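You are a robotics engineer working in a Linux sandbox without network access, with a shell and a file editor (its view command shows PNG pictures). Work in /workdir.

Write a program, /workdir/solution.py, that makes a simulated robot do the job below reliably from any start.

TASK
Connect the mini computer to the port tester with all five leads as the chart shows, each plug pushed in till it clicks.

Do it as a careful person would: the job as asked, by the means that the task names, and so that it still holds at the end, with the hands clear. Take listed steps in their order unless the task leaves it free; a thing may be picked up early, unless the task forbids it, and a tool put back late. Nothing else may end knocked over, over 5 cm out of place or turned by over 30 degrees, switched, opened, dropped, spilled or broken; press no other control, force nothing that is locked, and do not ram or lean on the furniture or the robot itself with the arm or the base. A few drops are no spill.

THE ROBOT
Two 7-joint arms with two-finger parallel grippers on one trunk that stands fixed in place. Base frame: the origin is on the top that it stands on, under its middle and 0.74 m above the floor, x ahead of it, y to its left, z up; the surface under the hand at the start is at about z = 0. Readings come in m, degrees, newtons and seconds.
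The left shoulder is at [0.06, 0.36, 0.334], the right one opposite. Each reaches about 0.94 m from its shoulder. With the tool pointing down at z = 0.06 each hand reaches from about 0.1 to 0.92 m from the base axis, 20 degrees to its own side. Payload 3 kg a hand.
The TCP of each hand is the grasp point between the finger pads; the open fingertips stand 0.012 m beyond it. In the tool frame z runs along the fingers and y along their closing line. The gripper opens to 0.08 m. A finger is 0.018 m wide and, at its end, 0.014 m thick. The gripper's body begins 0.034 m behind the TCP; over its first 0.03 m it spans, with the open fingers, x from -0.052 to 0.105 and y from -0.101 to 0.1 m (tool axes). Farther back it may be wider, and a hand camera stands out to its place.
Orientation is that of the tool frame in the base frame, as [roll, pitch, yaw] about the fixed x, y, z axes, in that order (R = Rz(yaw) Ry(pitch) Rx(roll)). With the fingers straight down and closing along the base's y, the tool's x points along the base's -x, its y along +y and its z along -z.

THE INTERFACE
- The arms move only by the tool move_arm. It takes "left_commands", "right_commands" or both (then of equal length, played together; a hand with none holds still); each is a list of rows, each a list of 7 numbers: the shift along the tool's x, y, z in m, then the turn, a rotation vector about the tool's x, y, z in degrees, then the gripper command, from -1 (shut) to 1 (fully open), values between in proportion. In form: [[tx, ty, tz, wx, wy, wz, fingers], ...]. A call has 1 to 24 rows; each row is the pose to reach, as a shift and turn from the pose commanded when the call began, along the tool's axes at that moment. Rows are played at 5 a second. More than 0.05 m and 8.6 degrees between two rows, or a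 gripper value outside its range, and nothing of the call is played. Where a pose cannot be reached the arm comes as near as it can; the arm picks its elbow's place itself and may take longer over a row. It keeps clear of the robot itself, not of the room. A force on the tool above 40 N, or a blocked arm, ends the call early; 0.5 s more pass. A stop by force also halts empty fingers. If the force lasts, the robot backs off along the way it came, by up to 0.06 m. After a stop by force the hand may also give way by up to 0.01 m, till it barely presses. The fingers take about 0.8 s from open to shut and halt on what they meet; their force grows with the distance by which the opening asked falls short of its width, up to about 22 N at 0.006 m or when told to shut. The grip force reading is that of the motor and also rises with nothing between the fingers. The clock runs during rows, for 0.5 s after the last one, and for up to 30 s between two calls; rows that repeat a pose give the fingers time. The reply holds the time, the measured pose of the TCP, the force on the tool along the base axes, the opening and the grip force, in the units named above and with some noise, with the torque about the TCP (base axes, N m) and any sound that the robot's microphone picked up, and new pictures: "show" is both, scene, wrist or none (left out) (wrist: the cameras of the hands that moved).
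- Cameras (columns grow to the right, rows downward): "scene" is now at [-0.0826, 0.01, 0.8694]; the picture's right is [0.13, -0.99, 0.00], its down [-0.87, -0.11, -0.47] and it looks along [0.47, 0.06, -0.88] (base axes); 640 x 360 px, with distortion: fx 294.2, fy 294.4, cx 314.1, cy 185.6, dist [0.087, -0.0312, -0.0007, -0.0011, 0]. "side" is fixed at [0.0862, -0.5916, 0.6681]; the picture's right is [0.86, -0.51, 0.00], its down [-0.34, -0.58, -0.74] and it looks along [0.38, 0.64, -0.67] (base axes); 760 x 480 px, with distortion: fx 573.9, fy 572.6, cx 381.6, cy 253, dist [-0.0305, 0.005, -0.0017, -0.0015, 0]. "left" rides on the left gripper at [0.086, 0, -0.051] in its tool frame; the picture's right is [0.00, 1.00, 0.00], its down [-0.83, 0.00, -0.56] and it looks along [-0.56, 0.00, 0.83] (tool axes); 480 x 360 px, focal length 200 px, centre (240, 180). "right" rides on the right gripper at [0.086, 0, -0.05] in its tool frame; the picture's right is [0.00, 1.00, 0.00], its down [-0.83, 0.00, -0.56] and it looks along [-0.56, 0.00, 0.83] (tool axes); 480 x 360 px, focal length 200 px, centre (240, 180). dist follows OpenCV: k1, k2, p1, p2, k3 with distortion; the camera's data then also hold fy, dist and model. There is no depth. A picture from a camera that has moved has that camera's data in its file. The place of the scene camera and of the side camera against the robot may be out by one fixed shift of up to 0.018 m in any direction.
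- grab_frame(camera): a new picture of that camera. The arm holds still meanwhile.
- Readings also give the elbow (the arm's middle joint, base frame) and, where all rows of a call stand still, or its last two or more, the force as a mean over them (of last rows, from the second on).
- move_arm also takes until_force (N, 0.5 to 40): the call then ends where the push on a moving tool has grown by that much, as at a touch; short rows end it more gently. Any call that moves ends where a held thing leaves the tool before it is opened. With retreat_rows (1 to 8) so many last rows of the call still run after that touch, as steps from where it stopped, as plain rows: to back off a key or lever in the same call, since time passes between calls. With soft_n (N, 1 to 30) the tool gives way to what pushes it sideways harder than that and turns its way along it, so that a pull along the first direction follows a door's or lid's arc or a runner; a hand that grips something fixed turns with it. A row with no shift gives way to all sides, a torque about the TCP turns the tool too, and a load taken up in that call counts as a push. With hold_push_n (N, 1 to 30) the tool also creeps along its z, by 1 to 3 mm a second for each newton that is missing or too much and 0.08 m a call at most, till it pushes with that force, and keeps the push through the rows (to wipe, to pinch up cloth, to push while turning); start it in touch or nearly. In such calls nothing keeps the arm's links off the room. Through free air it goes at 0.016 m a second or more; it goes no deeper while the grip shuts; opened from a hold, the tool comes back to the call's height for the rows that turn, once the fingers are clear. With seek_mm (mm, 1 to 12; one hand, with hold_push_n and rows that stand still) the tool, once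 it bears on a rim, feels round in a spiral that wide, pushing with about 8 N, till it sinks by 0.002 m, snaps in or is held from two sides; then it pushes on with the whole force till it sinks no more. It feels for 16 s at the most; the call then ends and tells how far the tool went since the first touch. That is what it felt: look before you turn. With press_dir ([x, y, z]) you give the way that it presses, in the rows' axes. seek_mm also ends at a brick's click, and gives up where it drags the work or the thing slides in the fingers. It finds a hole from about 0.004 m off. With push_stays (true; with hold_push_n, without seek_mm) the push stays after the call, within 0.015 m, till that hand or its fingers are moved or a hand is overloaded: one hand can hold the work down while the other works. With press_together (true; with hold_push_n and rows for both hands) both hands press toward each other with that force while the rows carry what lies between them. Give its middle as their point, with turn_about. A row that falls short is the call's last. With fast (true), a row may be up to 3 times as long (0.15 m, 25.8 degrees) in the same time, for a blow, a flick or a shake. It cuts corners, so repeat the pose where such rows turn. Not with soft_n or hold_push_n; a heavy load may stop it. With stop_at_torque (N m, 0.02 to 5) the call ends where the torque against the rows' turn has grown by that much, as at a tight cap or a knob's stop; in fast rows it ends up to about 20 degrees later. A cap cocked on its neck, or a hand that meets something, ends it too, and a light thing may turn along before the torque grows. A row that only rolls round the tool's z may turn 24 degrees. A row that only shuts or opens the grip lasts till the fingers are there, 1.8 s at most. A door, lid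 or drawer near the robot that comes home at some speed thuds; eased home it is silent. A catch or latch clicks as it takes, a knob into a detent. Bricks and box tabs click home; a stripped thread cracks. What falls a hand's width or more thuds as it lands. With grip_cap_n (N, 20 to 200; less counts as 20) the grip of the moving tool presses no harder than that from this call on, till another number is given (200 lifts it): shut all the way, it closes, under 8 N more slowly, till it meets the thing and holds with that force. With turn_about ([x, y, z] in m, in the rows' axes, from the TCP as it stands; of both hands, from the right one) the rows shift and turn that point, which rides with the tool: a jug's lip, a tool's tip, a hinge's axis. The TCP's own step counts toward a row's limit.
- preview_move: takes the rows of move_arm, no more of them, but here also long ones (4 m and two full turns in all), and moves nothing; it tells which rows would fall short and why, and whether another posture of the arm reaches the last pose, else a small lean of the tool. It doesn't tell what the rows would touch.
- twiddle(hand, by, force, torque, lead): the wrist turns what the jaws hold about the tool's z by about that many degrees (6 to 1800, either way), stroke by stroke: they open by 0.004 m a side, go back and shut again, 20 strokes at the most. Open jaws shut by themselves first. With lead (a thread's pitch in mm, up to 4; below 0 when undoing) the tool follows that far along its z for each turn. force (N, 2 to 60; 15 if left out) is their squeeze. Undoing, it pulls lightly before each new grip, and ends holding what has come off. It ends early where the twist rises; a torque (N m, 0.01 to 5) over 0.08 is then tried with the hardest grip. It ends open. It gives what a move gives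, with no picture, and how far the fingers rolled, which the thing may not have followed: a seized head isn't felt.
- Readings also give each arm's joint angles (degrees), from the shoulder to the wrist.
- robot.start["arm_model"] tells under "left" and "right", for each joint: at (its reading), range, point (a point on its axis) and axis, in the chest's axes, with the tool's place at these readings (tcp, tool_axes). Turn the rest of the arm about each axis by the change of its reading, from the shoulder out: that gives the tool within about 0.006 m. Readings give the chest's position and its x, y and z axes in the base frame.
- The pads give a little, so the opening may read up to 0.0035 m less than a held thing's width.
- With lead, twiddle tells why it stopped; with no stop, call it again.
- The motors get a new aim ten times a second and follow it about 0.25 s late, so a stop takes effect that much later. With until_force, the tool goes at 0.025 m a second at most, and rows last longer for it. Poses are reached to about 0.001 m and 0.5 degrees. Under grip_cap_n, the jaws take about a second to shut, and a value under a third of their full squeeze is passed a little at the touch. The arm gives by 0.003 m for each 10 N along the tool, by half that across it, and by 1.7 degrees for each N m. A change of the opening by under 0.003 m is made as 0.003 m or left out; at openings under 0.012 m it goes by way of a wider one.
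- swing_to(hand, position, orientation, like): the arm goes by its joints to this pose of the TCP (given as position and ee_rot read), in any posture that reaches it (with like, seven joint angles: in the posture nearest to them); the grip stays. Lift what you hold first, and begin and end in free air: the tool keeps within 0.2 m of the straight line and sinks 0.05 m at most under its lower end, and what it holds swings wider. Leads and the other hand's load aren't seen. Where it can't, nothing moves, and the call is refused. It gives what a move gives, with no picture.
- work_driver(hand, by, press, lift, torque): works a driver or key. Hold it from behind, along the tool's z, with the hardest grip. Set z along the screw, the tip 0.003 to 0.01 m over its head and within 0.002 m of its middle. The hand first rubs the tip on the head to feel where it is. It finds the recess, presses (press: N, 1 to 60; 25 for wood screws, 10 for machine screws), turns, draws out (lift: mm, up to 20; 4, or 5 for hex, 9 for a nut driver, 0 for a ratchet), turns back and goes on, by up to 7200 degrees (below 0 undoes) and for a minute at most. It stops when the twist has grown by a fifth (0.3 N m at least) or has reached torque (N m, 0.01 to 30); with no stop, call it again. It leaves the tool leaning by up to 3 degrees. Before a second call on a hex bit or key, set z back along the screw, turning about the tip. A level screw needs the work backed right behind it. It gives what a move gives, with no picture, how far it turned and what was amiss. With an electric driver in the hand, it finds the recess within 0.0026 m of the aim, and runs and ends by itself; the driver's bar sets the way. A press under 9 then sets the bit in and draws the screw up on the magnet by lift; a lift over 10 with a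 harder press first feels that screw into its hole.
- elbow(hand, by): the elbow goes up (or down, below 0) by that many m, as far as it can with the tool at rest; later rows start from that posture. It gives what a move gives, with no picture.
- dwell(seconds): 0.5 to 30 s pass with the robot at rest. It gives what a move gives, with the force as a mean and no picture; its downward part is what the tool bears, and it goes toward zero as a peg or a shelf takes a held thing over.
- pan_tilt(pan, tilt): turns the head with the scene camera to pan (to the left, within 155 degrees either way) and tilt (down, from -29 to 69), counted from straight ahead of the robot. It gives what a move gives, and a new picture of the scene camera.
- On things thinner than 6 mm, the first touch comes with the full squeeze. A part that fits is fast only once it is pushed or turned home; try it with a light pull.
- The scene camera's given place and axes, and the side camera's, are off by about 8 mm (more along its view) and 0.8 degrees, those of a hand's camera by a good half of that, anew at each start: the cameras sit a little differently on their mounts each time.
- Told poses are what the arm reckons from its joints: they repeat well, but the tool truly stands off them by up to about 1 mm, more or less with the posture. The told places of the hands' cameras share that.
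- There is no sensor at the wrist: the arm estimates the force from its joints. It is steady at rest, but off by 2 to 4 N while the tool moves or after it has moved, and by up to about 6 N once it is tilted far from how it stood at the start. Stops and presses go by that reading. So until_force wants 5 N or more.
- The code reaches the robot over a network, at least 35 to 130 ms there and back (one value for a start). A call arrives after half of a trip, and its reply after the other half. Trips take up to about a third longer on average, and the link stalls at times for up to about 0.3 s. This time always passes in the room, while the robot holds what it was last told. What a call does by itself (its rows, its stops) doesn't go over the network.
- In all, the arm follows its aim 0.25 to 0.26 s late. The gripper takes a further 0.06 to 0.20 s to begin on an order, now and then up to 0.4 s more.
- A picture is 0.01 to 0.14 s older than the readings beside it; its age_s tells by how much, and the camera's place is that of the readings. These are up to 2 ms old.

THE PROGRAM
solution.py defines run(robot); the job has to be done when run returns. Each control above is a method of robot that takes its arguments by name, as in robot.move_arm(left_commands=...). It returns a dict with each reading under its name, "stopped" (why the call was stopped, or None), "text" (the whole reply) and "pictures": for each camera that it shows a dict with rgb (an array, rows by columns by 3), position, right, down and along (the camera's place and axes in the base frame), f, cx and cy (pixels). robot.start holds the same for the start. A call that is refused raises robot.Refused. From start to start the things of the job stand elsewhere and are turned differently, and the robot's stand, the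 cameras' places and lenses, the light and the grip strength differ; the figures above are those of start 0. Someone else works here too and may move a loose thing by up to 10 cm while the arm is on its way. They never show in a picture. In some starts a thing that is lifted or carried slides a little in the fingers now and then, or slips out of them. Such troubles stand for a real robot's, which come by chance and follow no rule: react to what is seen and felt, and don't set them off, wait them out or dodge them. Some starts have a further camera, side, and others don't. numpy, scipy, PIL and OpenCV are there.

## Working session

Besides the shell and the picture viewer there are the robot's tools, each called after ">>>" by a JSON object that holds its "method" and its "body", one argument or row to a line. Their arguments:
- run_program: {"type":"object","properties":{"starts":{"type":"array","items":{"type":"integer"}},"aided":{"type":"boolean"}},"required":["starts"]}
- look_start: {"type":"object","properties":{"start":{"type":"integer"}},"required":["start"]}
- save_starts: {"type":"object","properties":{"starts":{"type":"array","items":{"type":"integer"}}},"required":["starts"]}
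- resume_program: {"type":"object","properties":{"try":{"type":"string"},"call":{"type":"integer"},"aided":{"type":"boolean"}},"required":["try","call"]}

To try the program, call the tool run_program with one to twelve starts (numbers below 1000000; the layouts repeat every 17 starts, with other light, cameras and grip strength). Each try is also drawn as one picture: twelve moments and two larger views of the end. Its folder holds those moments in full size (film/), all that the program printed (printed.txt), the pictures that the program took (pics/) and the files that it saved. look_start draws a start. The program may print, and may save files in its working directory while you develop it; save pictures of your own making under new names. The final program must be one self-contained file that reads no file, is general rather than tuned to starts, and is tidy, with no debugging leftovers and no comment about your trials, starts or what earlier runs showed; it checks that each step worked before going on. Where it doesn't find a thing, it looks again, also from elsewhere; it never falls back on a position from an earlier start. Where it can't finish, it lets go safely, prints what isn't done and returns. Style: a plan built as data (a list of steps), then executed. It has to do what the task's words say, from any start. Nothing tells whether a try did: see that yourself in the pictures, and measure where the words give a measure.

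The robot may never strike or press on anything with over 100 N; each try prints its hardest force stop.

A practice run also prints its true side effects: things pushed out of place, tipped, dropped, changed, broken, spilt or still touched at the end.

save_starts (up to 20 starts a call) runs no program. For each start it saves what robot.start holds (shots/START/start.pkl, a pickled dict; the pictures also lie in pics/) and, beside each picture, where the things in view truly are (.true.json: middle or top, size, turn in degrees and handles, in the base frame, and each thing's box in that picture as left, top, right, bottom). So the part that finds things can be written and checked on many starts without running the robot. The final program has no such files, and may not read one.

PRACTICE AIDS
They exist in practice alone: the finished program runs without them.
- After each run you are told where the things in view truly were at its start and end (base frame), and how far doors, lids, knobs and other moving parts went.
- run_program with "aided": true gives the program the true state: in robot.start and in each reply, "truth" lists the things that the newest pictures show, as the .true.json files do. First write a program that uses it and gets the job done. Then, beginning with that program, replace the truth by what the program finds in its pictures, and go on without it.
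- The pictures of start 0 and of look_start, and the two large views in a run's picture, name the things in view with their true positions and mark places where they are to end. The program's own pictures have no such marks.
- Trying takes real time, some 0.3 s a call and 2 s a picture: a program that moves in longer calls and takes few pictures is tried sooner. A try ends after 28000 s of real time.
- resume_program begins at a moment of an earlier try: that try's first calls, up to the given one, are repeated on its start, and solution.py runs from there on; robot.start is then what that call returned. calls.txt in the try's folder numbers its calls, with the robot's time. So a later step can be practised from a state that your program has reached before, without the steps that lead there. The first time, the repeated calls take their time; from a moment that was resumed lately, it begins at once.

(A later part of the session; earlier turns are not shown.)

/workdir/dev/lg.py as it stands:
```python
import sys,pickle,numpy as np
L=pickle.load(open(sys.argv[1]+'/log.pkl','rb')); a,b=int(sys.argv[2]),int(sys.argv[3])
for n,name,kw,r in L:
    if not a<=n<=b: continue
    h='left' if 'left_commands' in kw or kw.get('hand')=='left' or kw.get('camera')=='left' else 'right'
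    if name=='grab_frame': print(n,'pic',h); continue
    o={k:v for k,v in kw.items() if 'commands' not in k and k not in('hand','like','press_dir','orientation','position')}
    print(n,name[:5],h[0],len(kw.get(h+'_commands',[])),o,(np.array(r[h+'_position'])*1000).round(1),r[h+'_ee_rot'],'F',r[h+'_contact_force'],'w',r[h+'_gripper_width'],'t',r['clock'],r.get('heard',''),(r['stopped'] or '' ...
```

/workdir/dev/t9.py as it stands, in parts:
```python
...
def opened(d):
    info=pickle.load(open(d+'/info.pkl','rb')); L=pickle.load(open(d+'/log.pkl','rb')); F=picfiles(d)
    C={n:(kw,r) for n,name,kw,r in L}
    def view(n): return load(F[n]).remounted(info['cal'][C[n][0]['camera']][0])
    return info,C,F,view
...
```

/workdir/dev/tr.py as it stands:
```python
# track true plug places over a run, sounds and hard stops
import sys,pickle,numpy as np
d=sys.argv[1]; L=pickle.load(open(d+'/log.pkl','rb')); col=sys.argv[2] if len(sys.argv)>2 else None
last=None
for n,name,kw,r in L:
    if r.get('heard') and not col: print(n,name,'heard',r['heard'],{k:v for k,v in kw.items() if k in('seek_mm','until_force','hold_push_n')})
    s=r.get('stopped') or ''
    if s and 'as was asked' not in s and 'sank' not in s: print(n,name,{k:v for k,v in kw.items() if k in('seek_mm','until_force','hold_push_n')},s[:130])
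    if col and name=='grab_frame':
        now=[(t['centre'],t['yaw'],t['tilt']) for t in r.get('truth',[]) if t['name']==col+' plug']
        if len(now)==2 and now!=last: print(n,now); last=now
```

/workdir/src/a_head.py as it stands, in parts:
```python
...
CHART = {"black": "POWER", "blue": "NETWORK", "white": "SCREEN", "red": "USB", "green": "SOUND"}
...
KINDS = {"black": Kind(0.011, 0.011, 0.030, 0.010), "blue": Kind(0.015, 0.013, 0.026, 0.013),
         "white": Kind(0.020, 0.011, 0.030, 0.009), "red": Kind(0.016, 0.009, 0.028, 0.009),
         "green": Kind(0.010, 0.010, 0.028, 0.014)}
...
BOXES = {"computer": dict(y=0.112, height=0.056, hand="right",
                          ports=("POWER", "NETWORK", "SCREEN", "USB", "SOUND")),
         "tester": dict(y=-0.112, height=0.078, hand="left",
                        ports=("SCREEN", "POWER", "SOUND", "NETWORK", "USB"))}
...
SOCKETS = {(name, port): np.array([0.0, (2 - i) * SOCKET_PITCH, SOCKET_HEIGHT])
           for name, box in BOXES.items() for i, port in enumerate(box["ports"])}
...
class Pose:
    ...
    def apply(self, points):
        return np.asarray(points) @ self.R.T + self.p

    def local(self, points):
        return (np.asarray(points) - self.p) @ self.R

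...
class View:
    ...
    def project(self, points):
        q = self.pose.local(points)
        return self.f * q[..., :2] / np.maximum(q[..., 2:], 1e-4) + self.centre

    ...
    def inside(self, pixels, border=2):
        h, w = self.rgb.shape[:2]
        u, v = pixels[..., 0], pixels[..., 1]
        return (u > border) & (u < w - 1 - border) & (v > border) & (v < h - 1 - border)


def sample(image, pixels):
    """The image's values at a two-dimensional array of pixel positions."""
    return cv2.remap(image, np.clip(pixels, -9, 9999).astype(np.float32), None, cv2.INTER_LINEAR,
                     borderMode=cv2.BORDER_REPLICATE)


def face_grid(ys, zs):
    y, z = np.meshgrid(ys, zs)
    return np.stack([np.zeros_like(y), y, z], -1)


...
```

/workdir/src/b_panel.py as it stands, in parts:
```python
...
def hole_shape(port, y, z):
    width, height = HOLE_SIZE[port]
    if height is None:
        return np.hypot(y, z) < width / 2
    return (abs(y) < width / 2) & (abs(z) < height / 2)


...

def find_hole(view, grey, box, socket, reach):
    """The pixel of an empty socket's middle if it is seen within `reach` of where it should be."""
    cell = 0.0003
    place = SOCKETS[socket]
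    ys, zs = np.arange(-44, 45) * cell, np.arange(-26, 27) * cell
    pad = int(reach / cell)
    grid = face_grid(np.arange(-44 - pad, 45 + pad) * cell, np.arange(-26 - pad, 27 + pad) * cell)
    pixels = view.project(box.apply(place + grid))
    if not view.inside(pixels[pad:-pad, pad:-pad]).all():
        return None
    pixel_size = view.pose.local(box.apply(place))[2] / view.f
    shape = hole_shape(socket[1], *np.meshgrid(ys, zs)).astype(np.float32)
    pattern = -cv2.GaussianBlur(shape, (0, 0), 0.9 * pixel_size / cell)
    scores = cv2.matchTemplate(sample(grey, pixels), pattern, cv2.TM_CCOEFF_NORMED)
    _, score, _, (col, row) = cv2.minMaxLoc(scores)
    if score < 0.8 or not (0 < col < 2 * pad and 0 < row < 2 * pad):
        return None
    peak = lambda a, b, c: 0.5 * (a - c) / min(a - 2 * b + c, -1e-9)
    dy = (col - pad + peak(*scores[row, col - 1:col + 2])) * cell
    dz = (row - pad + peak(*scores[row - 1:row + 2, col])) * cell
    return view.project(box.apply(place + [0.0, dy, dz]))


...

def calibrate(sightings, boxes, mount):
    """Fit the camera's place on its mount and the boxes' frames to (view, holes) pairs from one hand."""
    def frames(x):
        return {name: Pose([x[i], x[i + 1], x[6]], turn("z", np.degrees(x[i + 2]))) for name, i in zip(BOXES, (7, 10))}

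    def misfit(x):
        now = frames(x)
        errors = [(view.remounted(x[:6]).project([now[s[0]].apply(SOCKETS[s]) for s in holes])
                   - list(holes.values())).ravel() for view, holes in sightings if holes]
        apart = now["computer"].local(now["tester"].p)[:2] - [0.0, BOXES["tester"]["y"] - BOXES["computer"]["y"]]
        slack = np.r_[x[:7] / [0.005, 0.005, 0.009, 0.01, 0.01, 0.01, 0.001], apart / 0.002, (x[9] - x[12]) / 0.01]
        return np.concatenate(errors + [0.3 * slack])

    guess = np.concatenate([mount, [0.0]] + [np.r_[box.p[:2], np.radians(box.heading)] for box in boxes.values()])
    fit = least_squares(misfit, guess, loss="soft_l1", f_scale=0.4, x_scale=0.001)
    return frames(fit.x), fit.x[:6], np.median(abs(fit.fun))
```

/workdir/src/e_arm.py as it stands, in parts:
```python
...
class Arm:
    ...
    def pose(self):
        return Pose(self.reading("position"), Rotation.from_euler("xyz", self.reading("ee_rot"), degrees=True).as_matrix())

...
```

```bash
cd /workdir && for f in lib t8 t9 t12; do echo "--- $f"; cat dev/$f.py; done; python dev/tr.py runs/009_start58 | tail -30; python dev/tr.py runs/009_start59 | tail -30
```

```text
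--- lib
import glob, json, pickle, sys, os
exec(''.join(open(f).read() for f in sorted(glob.glob('/workdir/src/*.py'))))
def load(base):
    if base.endswith('.png'): base=base[:-4]
    c=json.load(open(base+'.json')); c['rgb']=cv2.imread(base+'.png')[:,:,::-1].copy()
    return View.of(c)
def show(path,ims,cols=3,gain=1.0):
    ims=[np.clip(np.asarray(i,np.float32)*gain,0,255).astype(np.uint8) for i in ims]
    ims=[np.dstack([i]*3) if i.ndim==2 else i for i in ims]
    h=max(i.shape[0] for i in ims); w=max(i.shape[1] for i in ims)
    ims=[cv2.copyMakeBorder(i,0,h-i.shape[0],0,w-i.shape[1],0) for i in ims]
    while len(ims)%cols: ims.append(np.zeros_like(ims[0]))
    cv2.imwrite(path,np.vstack([np.hstack(ims[i:i+cols]) for i in range(0,len(ims),cols)])[:,:,::-1])
np.set_printoptions(precision=2,suppress=True,linewidth=160)
--- t8
exec(open('/workdir/dev/t2.py').read())
import time
BGR={'black':(0,0,0),'blue':(40,80,255),'white':(255,255,255),'red':(255,30,30),'green':(30,230,30)}
def drawround(d,scale=700,label=''):
    im=np.full((int(0.44*scale),int(1.1*scale),3),120,np.uint8)
    px=lambda p:(int((0.55-p.imag)*scale),int((0.53-p.real)*scale))
    pn=flat(d['panel'])
    for y in (0.112,-0.112): cv2.rectangle(im,px(pn+1j*(y+0.1)),px(pn+0.1+1j*(y-0.1)),(70,70,70),-1)
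    for c,P in d['cables'].items():
        for p in P: cv2.circle(im,px(p),1,BGR[c],-1)
    for c,p,h,s in d['plugs']:
        pl=Plug(c,Pose(p,turn('z',h))); k=pl.kind
        cv2.fillConvexPoly(im,cv2.convexHull(np.int32([px(q) for q in pl.points[:45]])),BGR[c]); cv2.line(im,px(pl.place),px(pl.place+pl.way*(k.body/2+k.nose)),(255,255,0),1)
        if s<0.85: cv2.putText(im,'%.2f'%s,px(pl.place+0.01),0,0.4,(255,255,0),1)
    cv2.circle(im,px(flat(d['plug'][1])),int(0.03*scale),(255,0,255),1)
    for a,k in d['steps']:
        if a in('land','lower'):
            p,R=k['pose']; q=flat(p+0.012*R[:,2]); w=flat(R[:,1]); o=k['opening']/2+0.014
            cv2.polylines(im,[np.int32([px(q+w*(a*o+1j*b*0.009)) for a,b in((1,1),(1,-1),(-1,-1),(-1,1))])],True,(0,255,255),1)
        if a=='drag': cv2.arrowedLine(im,px(q),px(q+k['shift']),(0,255,255),1)
        if a=='take_hold': q=flat(k['rest'][0]); w=flat(k['rest'][1][:,0]); cv2.arrowedLine(im,px(q-0.015*w),px(q+0.02*w),(255,128,0),1,tipLength=0.3)
    cv2.putText(im,label+' %s %s %.3f %s'%(d['plug'][0],d.get('way'),d['h'],d.get('end','')[:32]),(5,15),0,0.5,(255,255,255),1)
    return im
class FakeRig:
    def __init__(s):
        s.reply=s.start=pickle.load(open('/workdir/shots/0/start.pkl','rb')); s.robot=s
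        s.arms={h:Arm(s,h) for h in HANDS}
def asdict(pl,o):
    return dict(plug=(pl.plug.colour,pl.plug.pose.p,pl.plug.pose.heading,pl.plug.score),h=o.cost,way=o.way,cables=pl.scene.cables,plugs=[(p.colour,p.pose.p,p.pose.heading,p.score) for p in pl.scene.plugs],panel=pl.panel.p,
      steps=[(s.action,{k:(v.p,v.R) if isinstance(v,Pose) else v for k,v in s.details.items()}) for s in o.steps])
--- t9
import sys
exec(open('/workdir/dev/t2.py').read())
def opened(d):
    info=pickle.load(open(d+'/info.pkl','rb')); L=pickle.load(open(d+'/log.pkl','rb')); F=picfiles(d)
    C={n:(kw,r) for n,name,kw,r in L}
    def view(n): return load(F[n]).remounted(info['cal'][C[n][0]['camera']][0])
    return info,C,F,view
def truepose(t):
    c=t['name'].split()[0]; k=KINDS[c]
    return Pose(np.array(t['centre'])-raised(k.nose/2*towards(t['yaw']+90),0),turn('z',t['yaw']+90))
if __name__=='__main__':
    info,C,F,view=opened(sys.argv[1]); ims=[]
    for i in map(int,sys.argv[2:]):
        r=info['rounds'][i]; v=view(r['n']); t=tints(v); u,w=v.project(r['plug'][1]).astype(int)
        crop=lambda a:cv2.resize(a[max(w-50,0):w+50,max(u-60,0):u+60],None,fx=4,fy=4,interpolation=cv2.INTER_NEAREST)
        ims+=[crop(v.rgb*1.3),crop(t['black']*255),crop(t[r['plug'][0]]*255)]
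    show('/workdir/v/a.png',ims,3)
--- t12
# replay the scenes of recorded rounds with the present vision; compare with truth
import sys
__name__='x'
exec(open('/workdir/dev/t8.py').read()); exec(open('/workdir/dev/t9.py').read())
def scenes(d,sel=None):
    info,C,F,view=opened(d); R=info['rounds']; plugged=set()
    for i,r in enumerate(R):
        if 'plugged' in r: plugged=set(r['plugged'])
        ns=[]
        for k in sorted((k for k in F if k<=r['n']),reverse=True):
            z=view(k).pose.p[2]
            if z<0.25 and ns: break
            ns.append(k)
            if len(ns)>=8: break
        hand=BOXES[r['box']]['hand']; boxes={n:Pose(*b) for n,b in info['cal'][hand][1].items()}
        if sel is None or i in sel: yield i,r,[view(k) for k in ns[:3][::-1]],boxes,set(plugged),C[r['n']][1].get('truth',[])
        if r['steps'] and r['steps'][0][0]=='pick_up': plugged.add((r['plug'][0],r['box']))
if sys.argv[0].endswith('t12.py'):
    E=[]
    for d in sys.argv[1:]:
        for i,r,vs,boxes,plugged,truth in scenes(d):
            sc=Scene(vs,boxes,plugged)
            low=[(p.colour,round(float(p.score),2)) for p in sc.plugs if p.score<0.8]
            if len(sc.plugs)+len(plugged)!=10 or low: print(d[-2:],i,len(sc.plugs)+len(plugged),low)
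            if vs[-1].pose.p[2]>0.25: continue
            ps=[p for p in sc.plugs if p.colour==r['plug'][0] and abs(p.place-flat(r['plug'][1]))<0.02]
            T=[t for t in truth if t['name']==r['plug'][0]+' plug']
            if ps and T:
                t=min(T,key=lambda t:np.linalg.norm(t['centre']-r['plug'][1])); tp=truepose(t); p=ps[0]
                E.append((p.colour,*(tp.local(p.pose.p)[:2]*1000),wrap(p.pose.heading-tp.heading)))
    for c in KINDS:
        e=np.array([x[1:] for x in E if x[0]==c]); print(c,'along',e[:,0].round(0),'\n  lat',e[:,1].round(0),'\n  head',e[:,2].round(0))
109 move_arm heard snap {'hold_push_n': 27, 'seek_mm': 4}
151 move_arm heard snap {'hold_push_n': 27, 'seek_mm': 4}
171 move_arm heard snap {'hold_push_n': 27, 'seek_mm': 4}
209 move_arm heard snap {'hold_push_n': 27, 'seek_mm': 4}
225 move_arm {'until_force': 6} stopped in row 9 (left hand): the force on the tool passed its limit at 40 N (the readings are from after the stop); the commanded
228 move_arm heard pop {'until_force': 9}
259 move_arm heard snap {'hold_push_n': 30}
286 move_arm {'until_force': 6} stopped in row 10 (left hand): the force on the tool passed its limit at 40 N (the readings are from after the stop); the commande
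292 move_arm heard snap {'hold_push_n': 27, 'seek_mm': 4}
310 move_arm heard snap {'hold_push_n': 27, 'seek_mm': 4}
332 move_arm heard snap {'hold_push_n': 27, 'seek_mm': 4}
354 move_arm heard snap {'hold_push_n': 27, 'seek_mm': 4}
378 move_arm {'until_force': 6} stopped in row 9 (right hand): the force on the tool passed its limit at 40 N (the readings are from after the stop); the commande
384 move_arm heard snap {'hold_push_n': 27, 'seek_mm': 4}
125 move_arm heard snap {'hold_push_n': 27, 'seek_mm': 4}
158 move_arm heard snap {'hold_push_n': 27, 'seek_mm': 4}
234 move_arm heard snap {'hold_push_n': 27, 'seek_mm': 4}
272 move_arm heard snap {'hold_push_n': 27, 'seek_mm': 4}
286 move_arm {'until_force': 6} stopped in row 10 (right hand): the force on the tool passed its limit at 40 N (the readings are from after the stop); the command
308 move_arm heard snap {'hold_push_n': 27, 'seek_mm': 4}
348 move_arm heard snap {'hold_push_n': 27, 'seek_mm': 4}
367 move_arm {} stopped in row 6 (right hand): the held thing left the tool; the commanded pose is now the measured one
405 move_arm heard snap {'hold_push_n': 27, 'seek_mm': 4}
426 move_arm heard snap {'hold_push_n': 27, 'seek_mm': 4}
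447 move_arm heard snap {'hold_push_n': 27, 'seek_mm': 4}
464 move_arm {} stopped in row 5 (right hand): the held thing left the tool; the commanded pose is now the measured one
502 move_arm heard pop {}
```

```bash
cd /workdir && for s in 51 53 54 55 57 58 59 65; do echo "== $s: $(grep -c '^#' runs/009_start$s/printed.txt) rounds"; grep -v '^#' runs/009_start$s/printed.txt | cut -c1-110 | sort | uniq -c | sort -rn | head -7; done; cat runs/009_start57/printed.txt | cut -c1-100 | head -50
```

```text
== 51: 19 rounds
      1 real 1060 s {'swing_to': (23, 52), 'move_arm': (266, 883), 'elbow': (41, 36), 'grab_frame': (69, 58)}
      1 Trying again, as the fingers do not hold the plug.
      1 All five leads are connected.
== 53: 22 rounds
      1 real 1085 s {'swing_to': (16, 35), 'move_arm': (299, 905), 'elbow': (49, 42), 'grab_frame': (77, 68)}
      1 All five leads are connected.
== 54: 19 rounds
      1 real 1031 s {'swing_to': (31, 68), 'move_arm': (260, 841), 'elbow': (33, 33), 'grab_frame': (66, 57)}
      1 Trying again, as swing_to was refused: it found no way there; nothing moved.
      1 All five leads are connected.
== 55: 24 rounds
      1 real 1232 s {'swing_to': (29, 75), 'move_arm': (327, 1003), 'elbow': (54, 49), 'grab_frame': (83, 66)}
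      1 All five leads are connected.
== 57: 27 rounds
      1 real 1277 s {'swing_to': (32, 81), 'move_arm': (344, 1052), 'elbow': (47, 40), 'grab_frame': (84, 66)}
      1 Trying again, as the lead resists.
      1 Trying again, as the fingers came down on something.
      1 Trying again, as swing_to was refused: it found no way there; nothing moved.
      1 All five leads are connected.
== 58: 18 rounds
      1 real 1129 s {'swing_to': (25, 59), 'move_arm': (271, 944), 'elbow': (32, 29), 'grab_frame': (68, 67)}
      1 Trying again, as the lead resists.
      1 Trying again, as swing_to was refused: it found no way there; nothing moved.
      1 All five leads are connected.
== 59: 27 rounds
     12 Trying again, as the plug is no longer where it was seen.
      2 Trying again, as the fingers came down on something.
      1 real 1867 s {'swing_to': (30, 74), 'move_arm': (433, 1433), 'elbow': (109, 112), 'grab_frame': (178, 144)}
      1 BUDGET [('black', 'computer'), ('black', 'tester'), ('blue', 'tester'), ('green', 'computer'), ('green', 'test
== 65: 39 rounds
      4 Trying again, as swing_to was refused: it found no way there; nothing moved.
      3 Trying again, as the fingers came down on something.
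      1 real 1860 s {'swing_to': (43, 102), 'move_arm': (458, 1546), 'elbow': (57, 51), 'grab_frame': (124, 106)}
      1 Trying again, as the right arm stopped: stopped in row 5 (right hand): the held thing left the tool; the comma
      1 Trying again, as the lead resists.
      1 All five leads are connected.
#0 c30 white>t [ 408. -108.] h-87 s1.27 shift 0.003 
#1 c44 white>c [394. 397.] h90 s1.22 sweep 0.006 
#2 c61 white>t [ 361. -110.] h-104 s1.25 connect 0.000 
#3 c84 black>c [317. 289.] h110 s0.96 shift 0.006 
#4 c103 black>c [310. 256.] h149 s1.00 connect 0.000 
#5 c125 black>t [410. -89.] h-69 s0.91 sweep 0.007 
#6 c143 black>t [305. -87.] h-77 s0.93 shift 0.004 
#7 c158 black>t [333. -80.] h-64 s0.90 connect 0.000 
#8 c180 green>t [277. -69.] h-88 s1.26 shift 0.003 
#9 c195 green>t [315. -66.] h-71 s1.25 connect 0.000 
#10 c215 blue>c [224. 346.] h95 s1.25 sweep 0.011 
#11 c232 blue>c [274. 373.] h74 s1.28 connect 0.000 
#12 c252 blue>t [266. -94.] h-132 s1.27 connect 0.000 
#13 c271 red>c [194. 272.] h91 s1.23 sweep 0.006 
#14 c288 red>c [212. 262.] h108 s1.27 connect 0.000 
#15 c306 white>c [322. 436.] h90 s1.22 sweep 0.012 
Trying again, as swing_to was refused: it found no way there; nothing moved.
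#16 c316 white>c [322. 436.] h90 s1.23 sweep 0.022 
Trying again, as the fingers came down on something.
#17 c329 white>c [322. 436.] h90 s1.22 sweep 0.018 
Trying again, as the lead resists.
#18 c346 white>c [294. 419.] h77 s1.25 tow 0.011 
#19 c362 white>c [288. 358.] h82 s1.21 shift 0.007 
#20 c375 green>c [269. 466.] h90 s1.24 sweep 0.074 
#21 c391 green>c [320. 442.] h87 s1.24 sweep 0.022 
#22 c402 green>c [268. 428.] h116 s1.23 tow 0.007 
#23 c419 green>c [259. 405.] h129 s1.27 connect 0.000 
#24 c441 red>t [ 214. -189.] h-116 s1.27 connect 0.000 
#25 c463 white>c [348. 395.] h64 s1.24 tow 0.009 
#26 c485 white>c [328. 368.] h60 s1.24 connect 0.000 
All five leads are connected.
real 1277 s {'swing_to': (32, 81), 'move_arm': (344, 1052), 'elbow': (47, 40), 'grab_frame': (84, 66
```

```bash
cd /workdir && python dev/lg.py runs/009_start59 494 504 | cut -c1-220; cat dev/t2.py
```

```text
494 move_ r 12 {'until_force': 6} [268.9  -0.5  12.5] [180.0, -0.3, 22.3] F [-0.5, -1.6, 0.1] w 0.0158 t 904.5  in row 10 (right hand): the force on the tool changed by as much as was asked; the commanded pose now   
495 move_ r 2 {} [268.9  -0.5  12.5] [180.0, -0.3, 22.3] F [-0.4, -2.0, 0.2] w 0.0158 t 905.5    
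496 move_ r 2 {} [268.8  -0.6  13. ] [180.0, -0.3, 22.3] F [-0.1, -1.2, -0.1] w 0.0023 t 907.0    
497 move_ r 1 {} [269.2  -1.2  23.3] [-179.9, -0.3, 22.3] F [0.3, 0.3, 0.3] w 0.0023 t 907.8    
498 move_ r 19 {'until_force': 9} [272.3 -94.4  22.9] [180.0, -0.3, 22.3] F [0.7, 1.1, 0.7] w 0.0023 t 912.2    
499 move_ r 2 {} [272.2 -94.3  22.8] [-179.9, -0.3, 22.3] F [0.6, 0.9, 0.7] w 0.0132 t 913.3    
500 move_ r 3 {} [274.5 -95.6 113.3] [-179.7, -0.6, 22.6] F [9.6, -0.8, -6.4] w 0.0132 t 914.8    
501 elbow r 0 {'by': 0.2} [274.3 -95.5 113.4] [-179.8, -0.5, 22.6] F [8.4, -0.6, -5.5] w 0.0132 t 915.7    
502 move_ r 3 {} [271.4 -94.1 201.9] [-179.9, -0.4, 22.4] F [0.8, 0.4, -1.5] w 0.0132 t 916.8 pop   
503 swing r 0 {} [ 389.5 -199.7  249.3] [-180.0, -25.1, -179.9] F [0.1, 0.5, 0.2] w 0.0132 t 922.1    
504 move_ r 3 {} [ 389.5 -199.6  250.4] [-180.0, -25.1, -179.9] F [0.9, 1.0, -0.8] w 0.0132 t 923.3    
exec(open('/workdir/dev/lib.py').read())
def picfiles(d):
    """call number -> picture file"""
    L=pickle.load(open(d+'/log.pkl','rb'))
    files=[f for f in sorted(glob.glob(d+'/pics/*.png'),key=lambda f:int(f.split('/')[-1].split('_')[0])) if not f.split('/')[-1].startswith('000')]
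    calls=[n for n,name,kw,r in L if r.get('pictures')]
    assert len(calls)==len(files),(len(calls),len(files))
    return dict(zip(calls,files))
def runviews(d):
    info=pickle.load(open(d+'/info.pkl','rb')); out=[]; F=picfiles(d)
    for n,h,tag,truth in info['tags']:
        out.append((tag,h,load(F[n]).remounted(info['cal'][h][0]),truth))
    info['boxes']={h:{n:Pose(*b) for n,b in info['cal'][h][1].items()} for h in HANDS}
    return info,out
```

```bash
cd /workdir && python - <<'E'
import re
s=open('src/b_panel.py').read()
a=s.index('def find_hole(');b=s.index('def calibrate(')
new='''def find_hole(view, box, socket, reach):
    """How much (up to 1) a socket looks empty within `reach` of where it should be, and its middle's pixel."""
    cell = 0.0003
    place = SOCKETS[socket]
    ys, zs = np.arange(-44, 45) * cell, np.arange(-26, 27) * cell
    pad = int(reach / cell)
    grid = face_grid(np.arange(-44 - pad, 45 + pad) * cell, np.arange(-26 - pad, 27 + pad) * cell)
    pixels = view.project(box.apply(place + grid))
    if not view.inside(pixels[pad:-pad, pad:-pad]).all():
        return 0.0, None
    pixel_size = view.pose.local(box.apply(place))[2] / view.f
    shape = hole_shape(socket[1], *np.meshgrid(ys, zs)).astype(np.float32)
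    pattern = -cv2.GaussianBlur(shape, (0, 0), 0.9 * pixel_size / cell)
    scores = cv2.matchTemplate(sample(view.rgb, pixels).mean(2), pattern, cv2.TM_CCOEFF_NORMED)
    _, score, _, (col, row) = cv2.minMaxLoc(scores)
    if not (0 < col < 2 * pad and 0 < row < 2 * pad):
        return 0.0, None
    peak = lambda a, b, c: 0.5 * (a - c) / min(a - 2 * b + c, -1e-9)
    dy = (col - pad + peak(*scores[row, col - 1:col + 2])) * cell
    dz = (row - pad + peak(*scores[row - 1:row + 2, col])) * cell
    return score, view.project(box.apply(place + [0.0, dy, dz]))


def find_holes(view, boxes, reach):
    found = {socket: find_hole(view, boxes[socket[0]], socket, reach) for socket in SOCKETS}
    return {socket: pixel for socket, (score, pixel) in found.items() if score > 0.8}


'''
open('src/b_panel.py','w').write(s[:a]+new+s[b:])
E
cat > dev/t16.py <<'E'
import sys
__name__='x'
exec(open('/workdir/dev/t9.py').read())
for d in sys.argv[1:]:
    info,C,F,view=opened(d); ns=sorted(F)[-4:]
    for k in (0,1):
        out=[]
        for n,name in zip(ns[k::2],BOXES):
            h=C[n][0]['camera']; boxes={m:Pose(*b) for m,b in info['cal'][h][1].items()}; v=view(n)
            for c in KINDS:
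                out.append('%s %.2f'%(c[:3],find_hole(v,boxes[name],(name,CHART[c]),0.003)[0]))
        print(d[-2:],k,' | '.join(out))
    # empty sockets in the first views
    for n in sorted(F)[:4]+sorted(F)[8:11]:
        h=C[n][0]['camera']; boxes={m:Pose(*b) for m,b in info['cal'][h][1].items()}; v=view(n)
        if d==sys.argv[1]: print('   ',n,v.pose.p.round(2),' '.join('%.2f'%find_hole(v,boxes[name],(name,CHART[c]),0.003)[0] for name in BOXES for c in KINDS))
E
python dev/t16.py runs/009_start{51,53,54,55,57,58,65}
```

```text
51 0 bla 0.51 | blu 0.00 | whi 0.00 | red 0.51 | gre 0.00 | bla 0.00 | blu 0.00 | whi 0.00 | red 0.45 | gre 0.00
51 1 bla 0.53 | blu 0.00 | whi 0.00 | red 0.51 | gre 0.00 | bla 0.00 | blu 0.00 | whi 0.00 | red 0.46 | gre 0.00
    4 [0.21 0.04 0.22] 0.96 0.98 0.98 0.97 0.95 0.98 0.98 0.98 0.95 0.96
    6 [0.27 0.14 0.14] 0.00 0.99 0.99 0.99 0.97 0.97 0.77 0.98 0.00 0.96
    8 [ 0.28 -0.06  0.1 ] 0.00 0.00 0.00 0.00 0.96 0.95 0.98 0.99 0.96 0.94
    10 [ 0.28 -0.17  0.15] 0.94 0.55 0.00 0.00 0.00 0.98 0.98 0.98 0.98 0.96
    23 [0.34 0.21 0.33] 0.74 0.92 0.72 0.74 0.65 0.91 0.95 0.95 0.88 0.83
    25 [ 0.34 -0.19  0.33] 0.00 0.00 0.75 0.80 0.73 0.85 0.95 0.93 0.92 0.00
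    29 [ 0.37 -0.04  0.15] 0.00 0.00 0.00 0.00 0.00 0.00 0.99 0.00 0.98 0.97
53 0 bla 0.00 | blu 0.00 | whi 0.00 | red 0.59 | gre 0.00 | bla 0.00 | blu 0.00 | whi 0.00 | red 0.00 | gre 0.00
53 1 bla 0.00 | blu 0.00 | whi 0.00 | red 0.60 | gre 0.00 | bla 0.00 | blu 0.00 | whi 0.00 | red 0.00 | gre 0.00
54 0 bla 0.00 | blu 0.00 | whi 0.00 | red 0.52 | gre 0.00 | bla 0.00 | blu 0.00 | whi 0.00 | red 0.49 | gre 0.42
54 1 bla 0.00 | blu 0.00 | whi 0.00 | red 0.51 | gre 0.00 | bla 0.54 | blu 0.00 | whi 0.00 | red 0.51 | gre 0.00
55 0 bla 0.53 | blu 0.69 | whi 0.00 | red 0.53 | gre 0.00 | bla 0.00 | blu 0.00 | whi 0.00 | red 0.51 | gre 0.00
55 1 bla 0.53 | blu 0.69 | whi 0.00 | red 0.54 | gre 0.00 | bla 0.00 | blu 0.00 | whi 0.00 | red 0.55 | gre 0.00
57 0 bla 0.52 | blu 0.00 | whi 0.00 | red 0.56 | gre 0.00 | bla 0.00 | blu 0.00 | whi 0.00 | red 0.46 | gre 0.39
57 1 bla 0.52 | blu 0.69 | whi 0.00 | red 0.58 | gre 0.00 | bla 0.00 | blu 0.00 | whi 0.00 | red 0.46 | gre 0.44
58 0 bla 0.52 | blu 0.71 | whi 0.00 | red 0.45 | gre 0.00 | bla 0.00 | blu 0.00 | whi 0.00 | red 0.97 | gre 0.00
58 1 bla 0.52 | blu 0.00 | whi 0.00 | red 0.42 | gre 0.00 | bla 0.00 | blu 0.00 | whi 0.00 | red 0.97 | gre 0.00
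65 0 bla 0.00 | blu 0.00 | whi 0.00 | red 0.54 | gre 0.00 | bla 0.00 | blu 0.00 | whi 0.00 | red 0.46 | gre 0.00
65 1 bla 0.00 | blu 0.74 | whi 0.00 | red 0.55 | gre 0.00 | bla 0.56 | blu 0.57 | whi 0.00 | red 0.00 | gre 0.40
```

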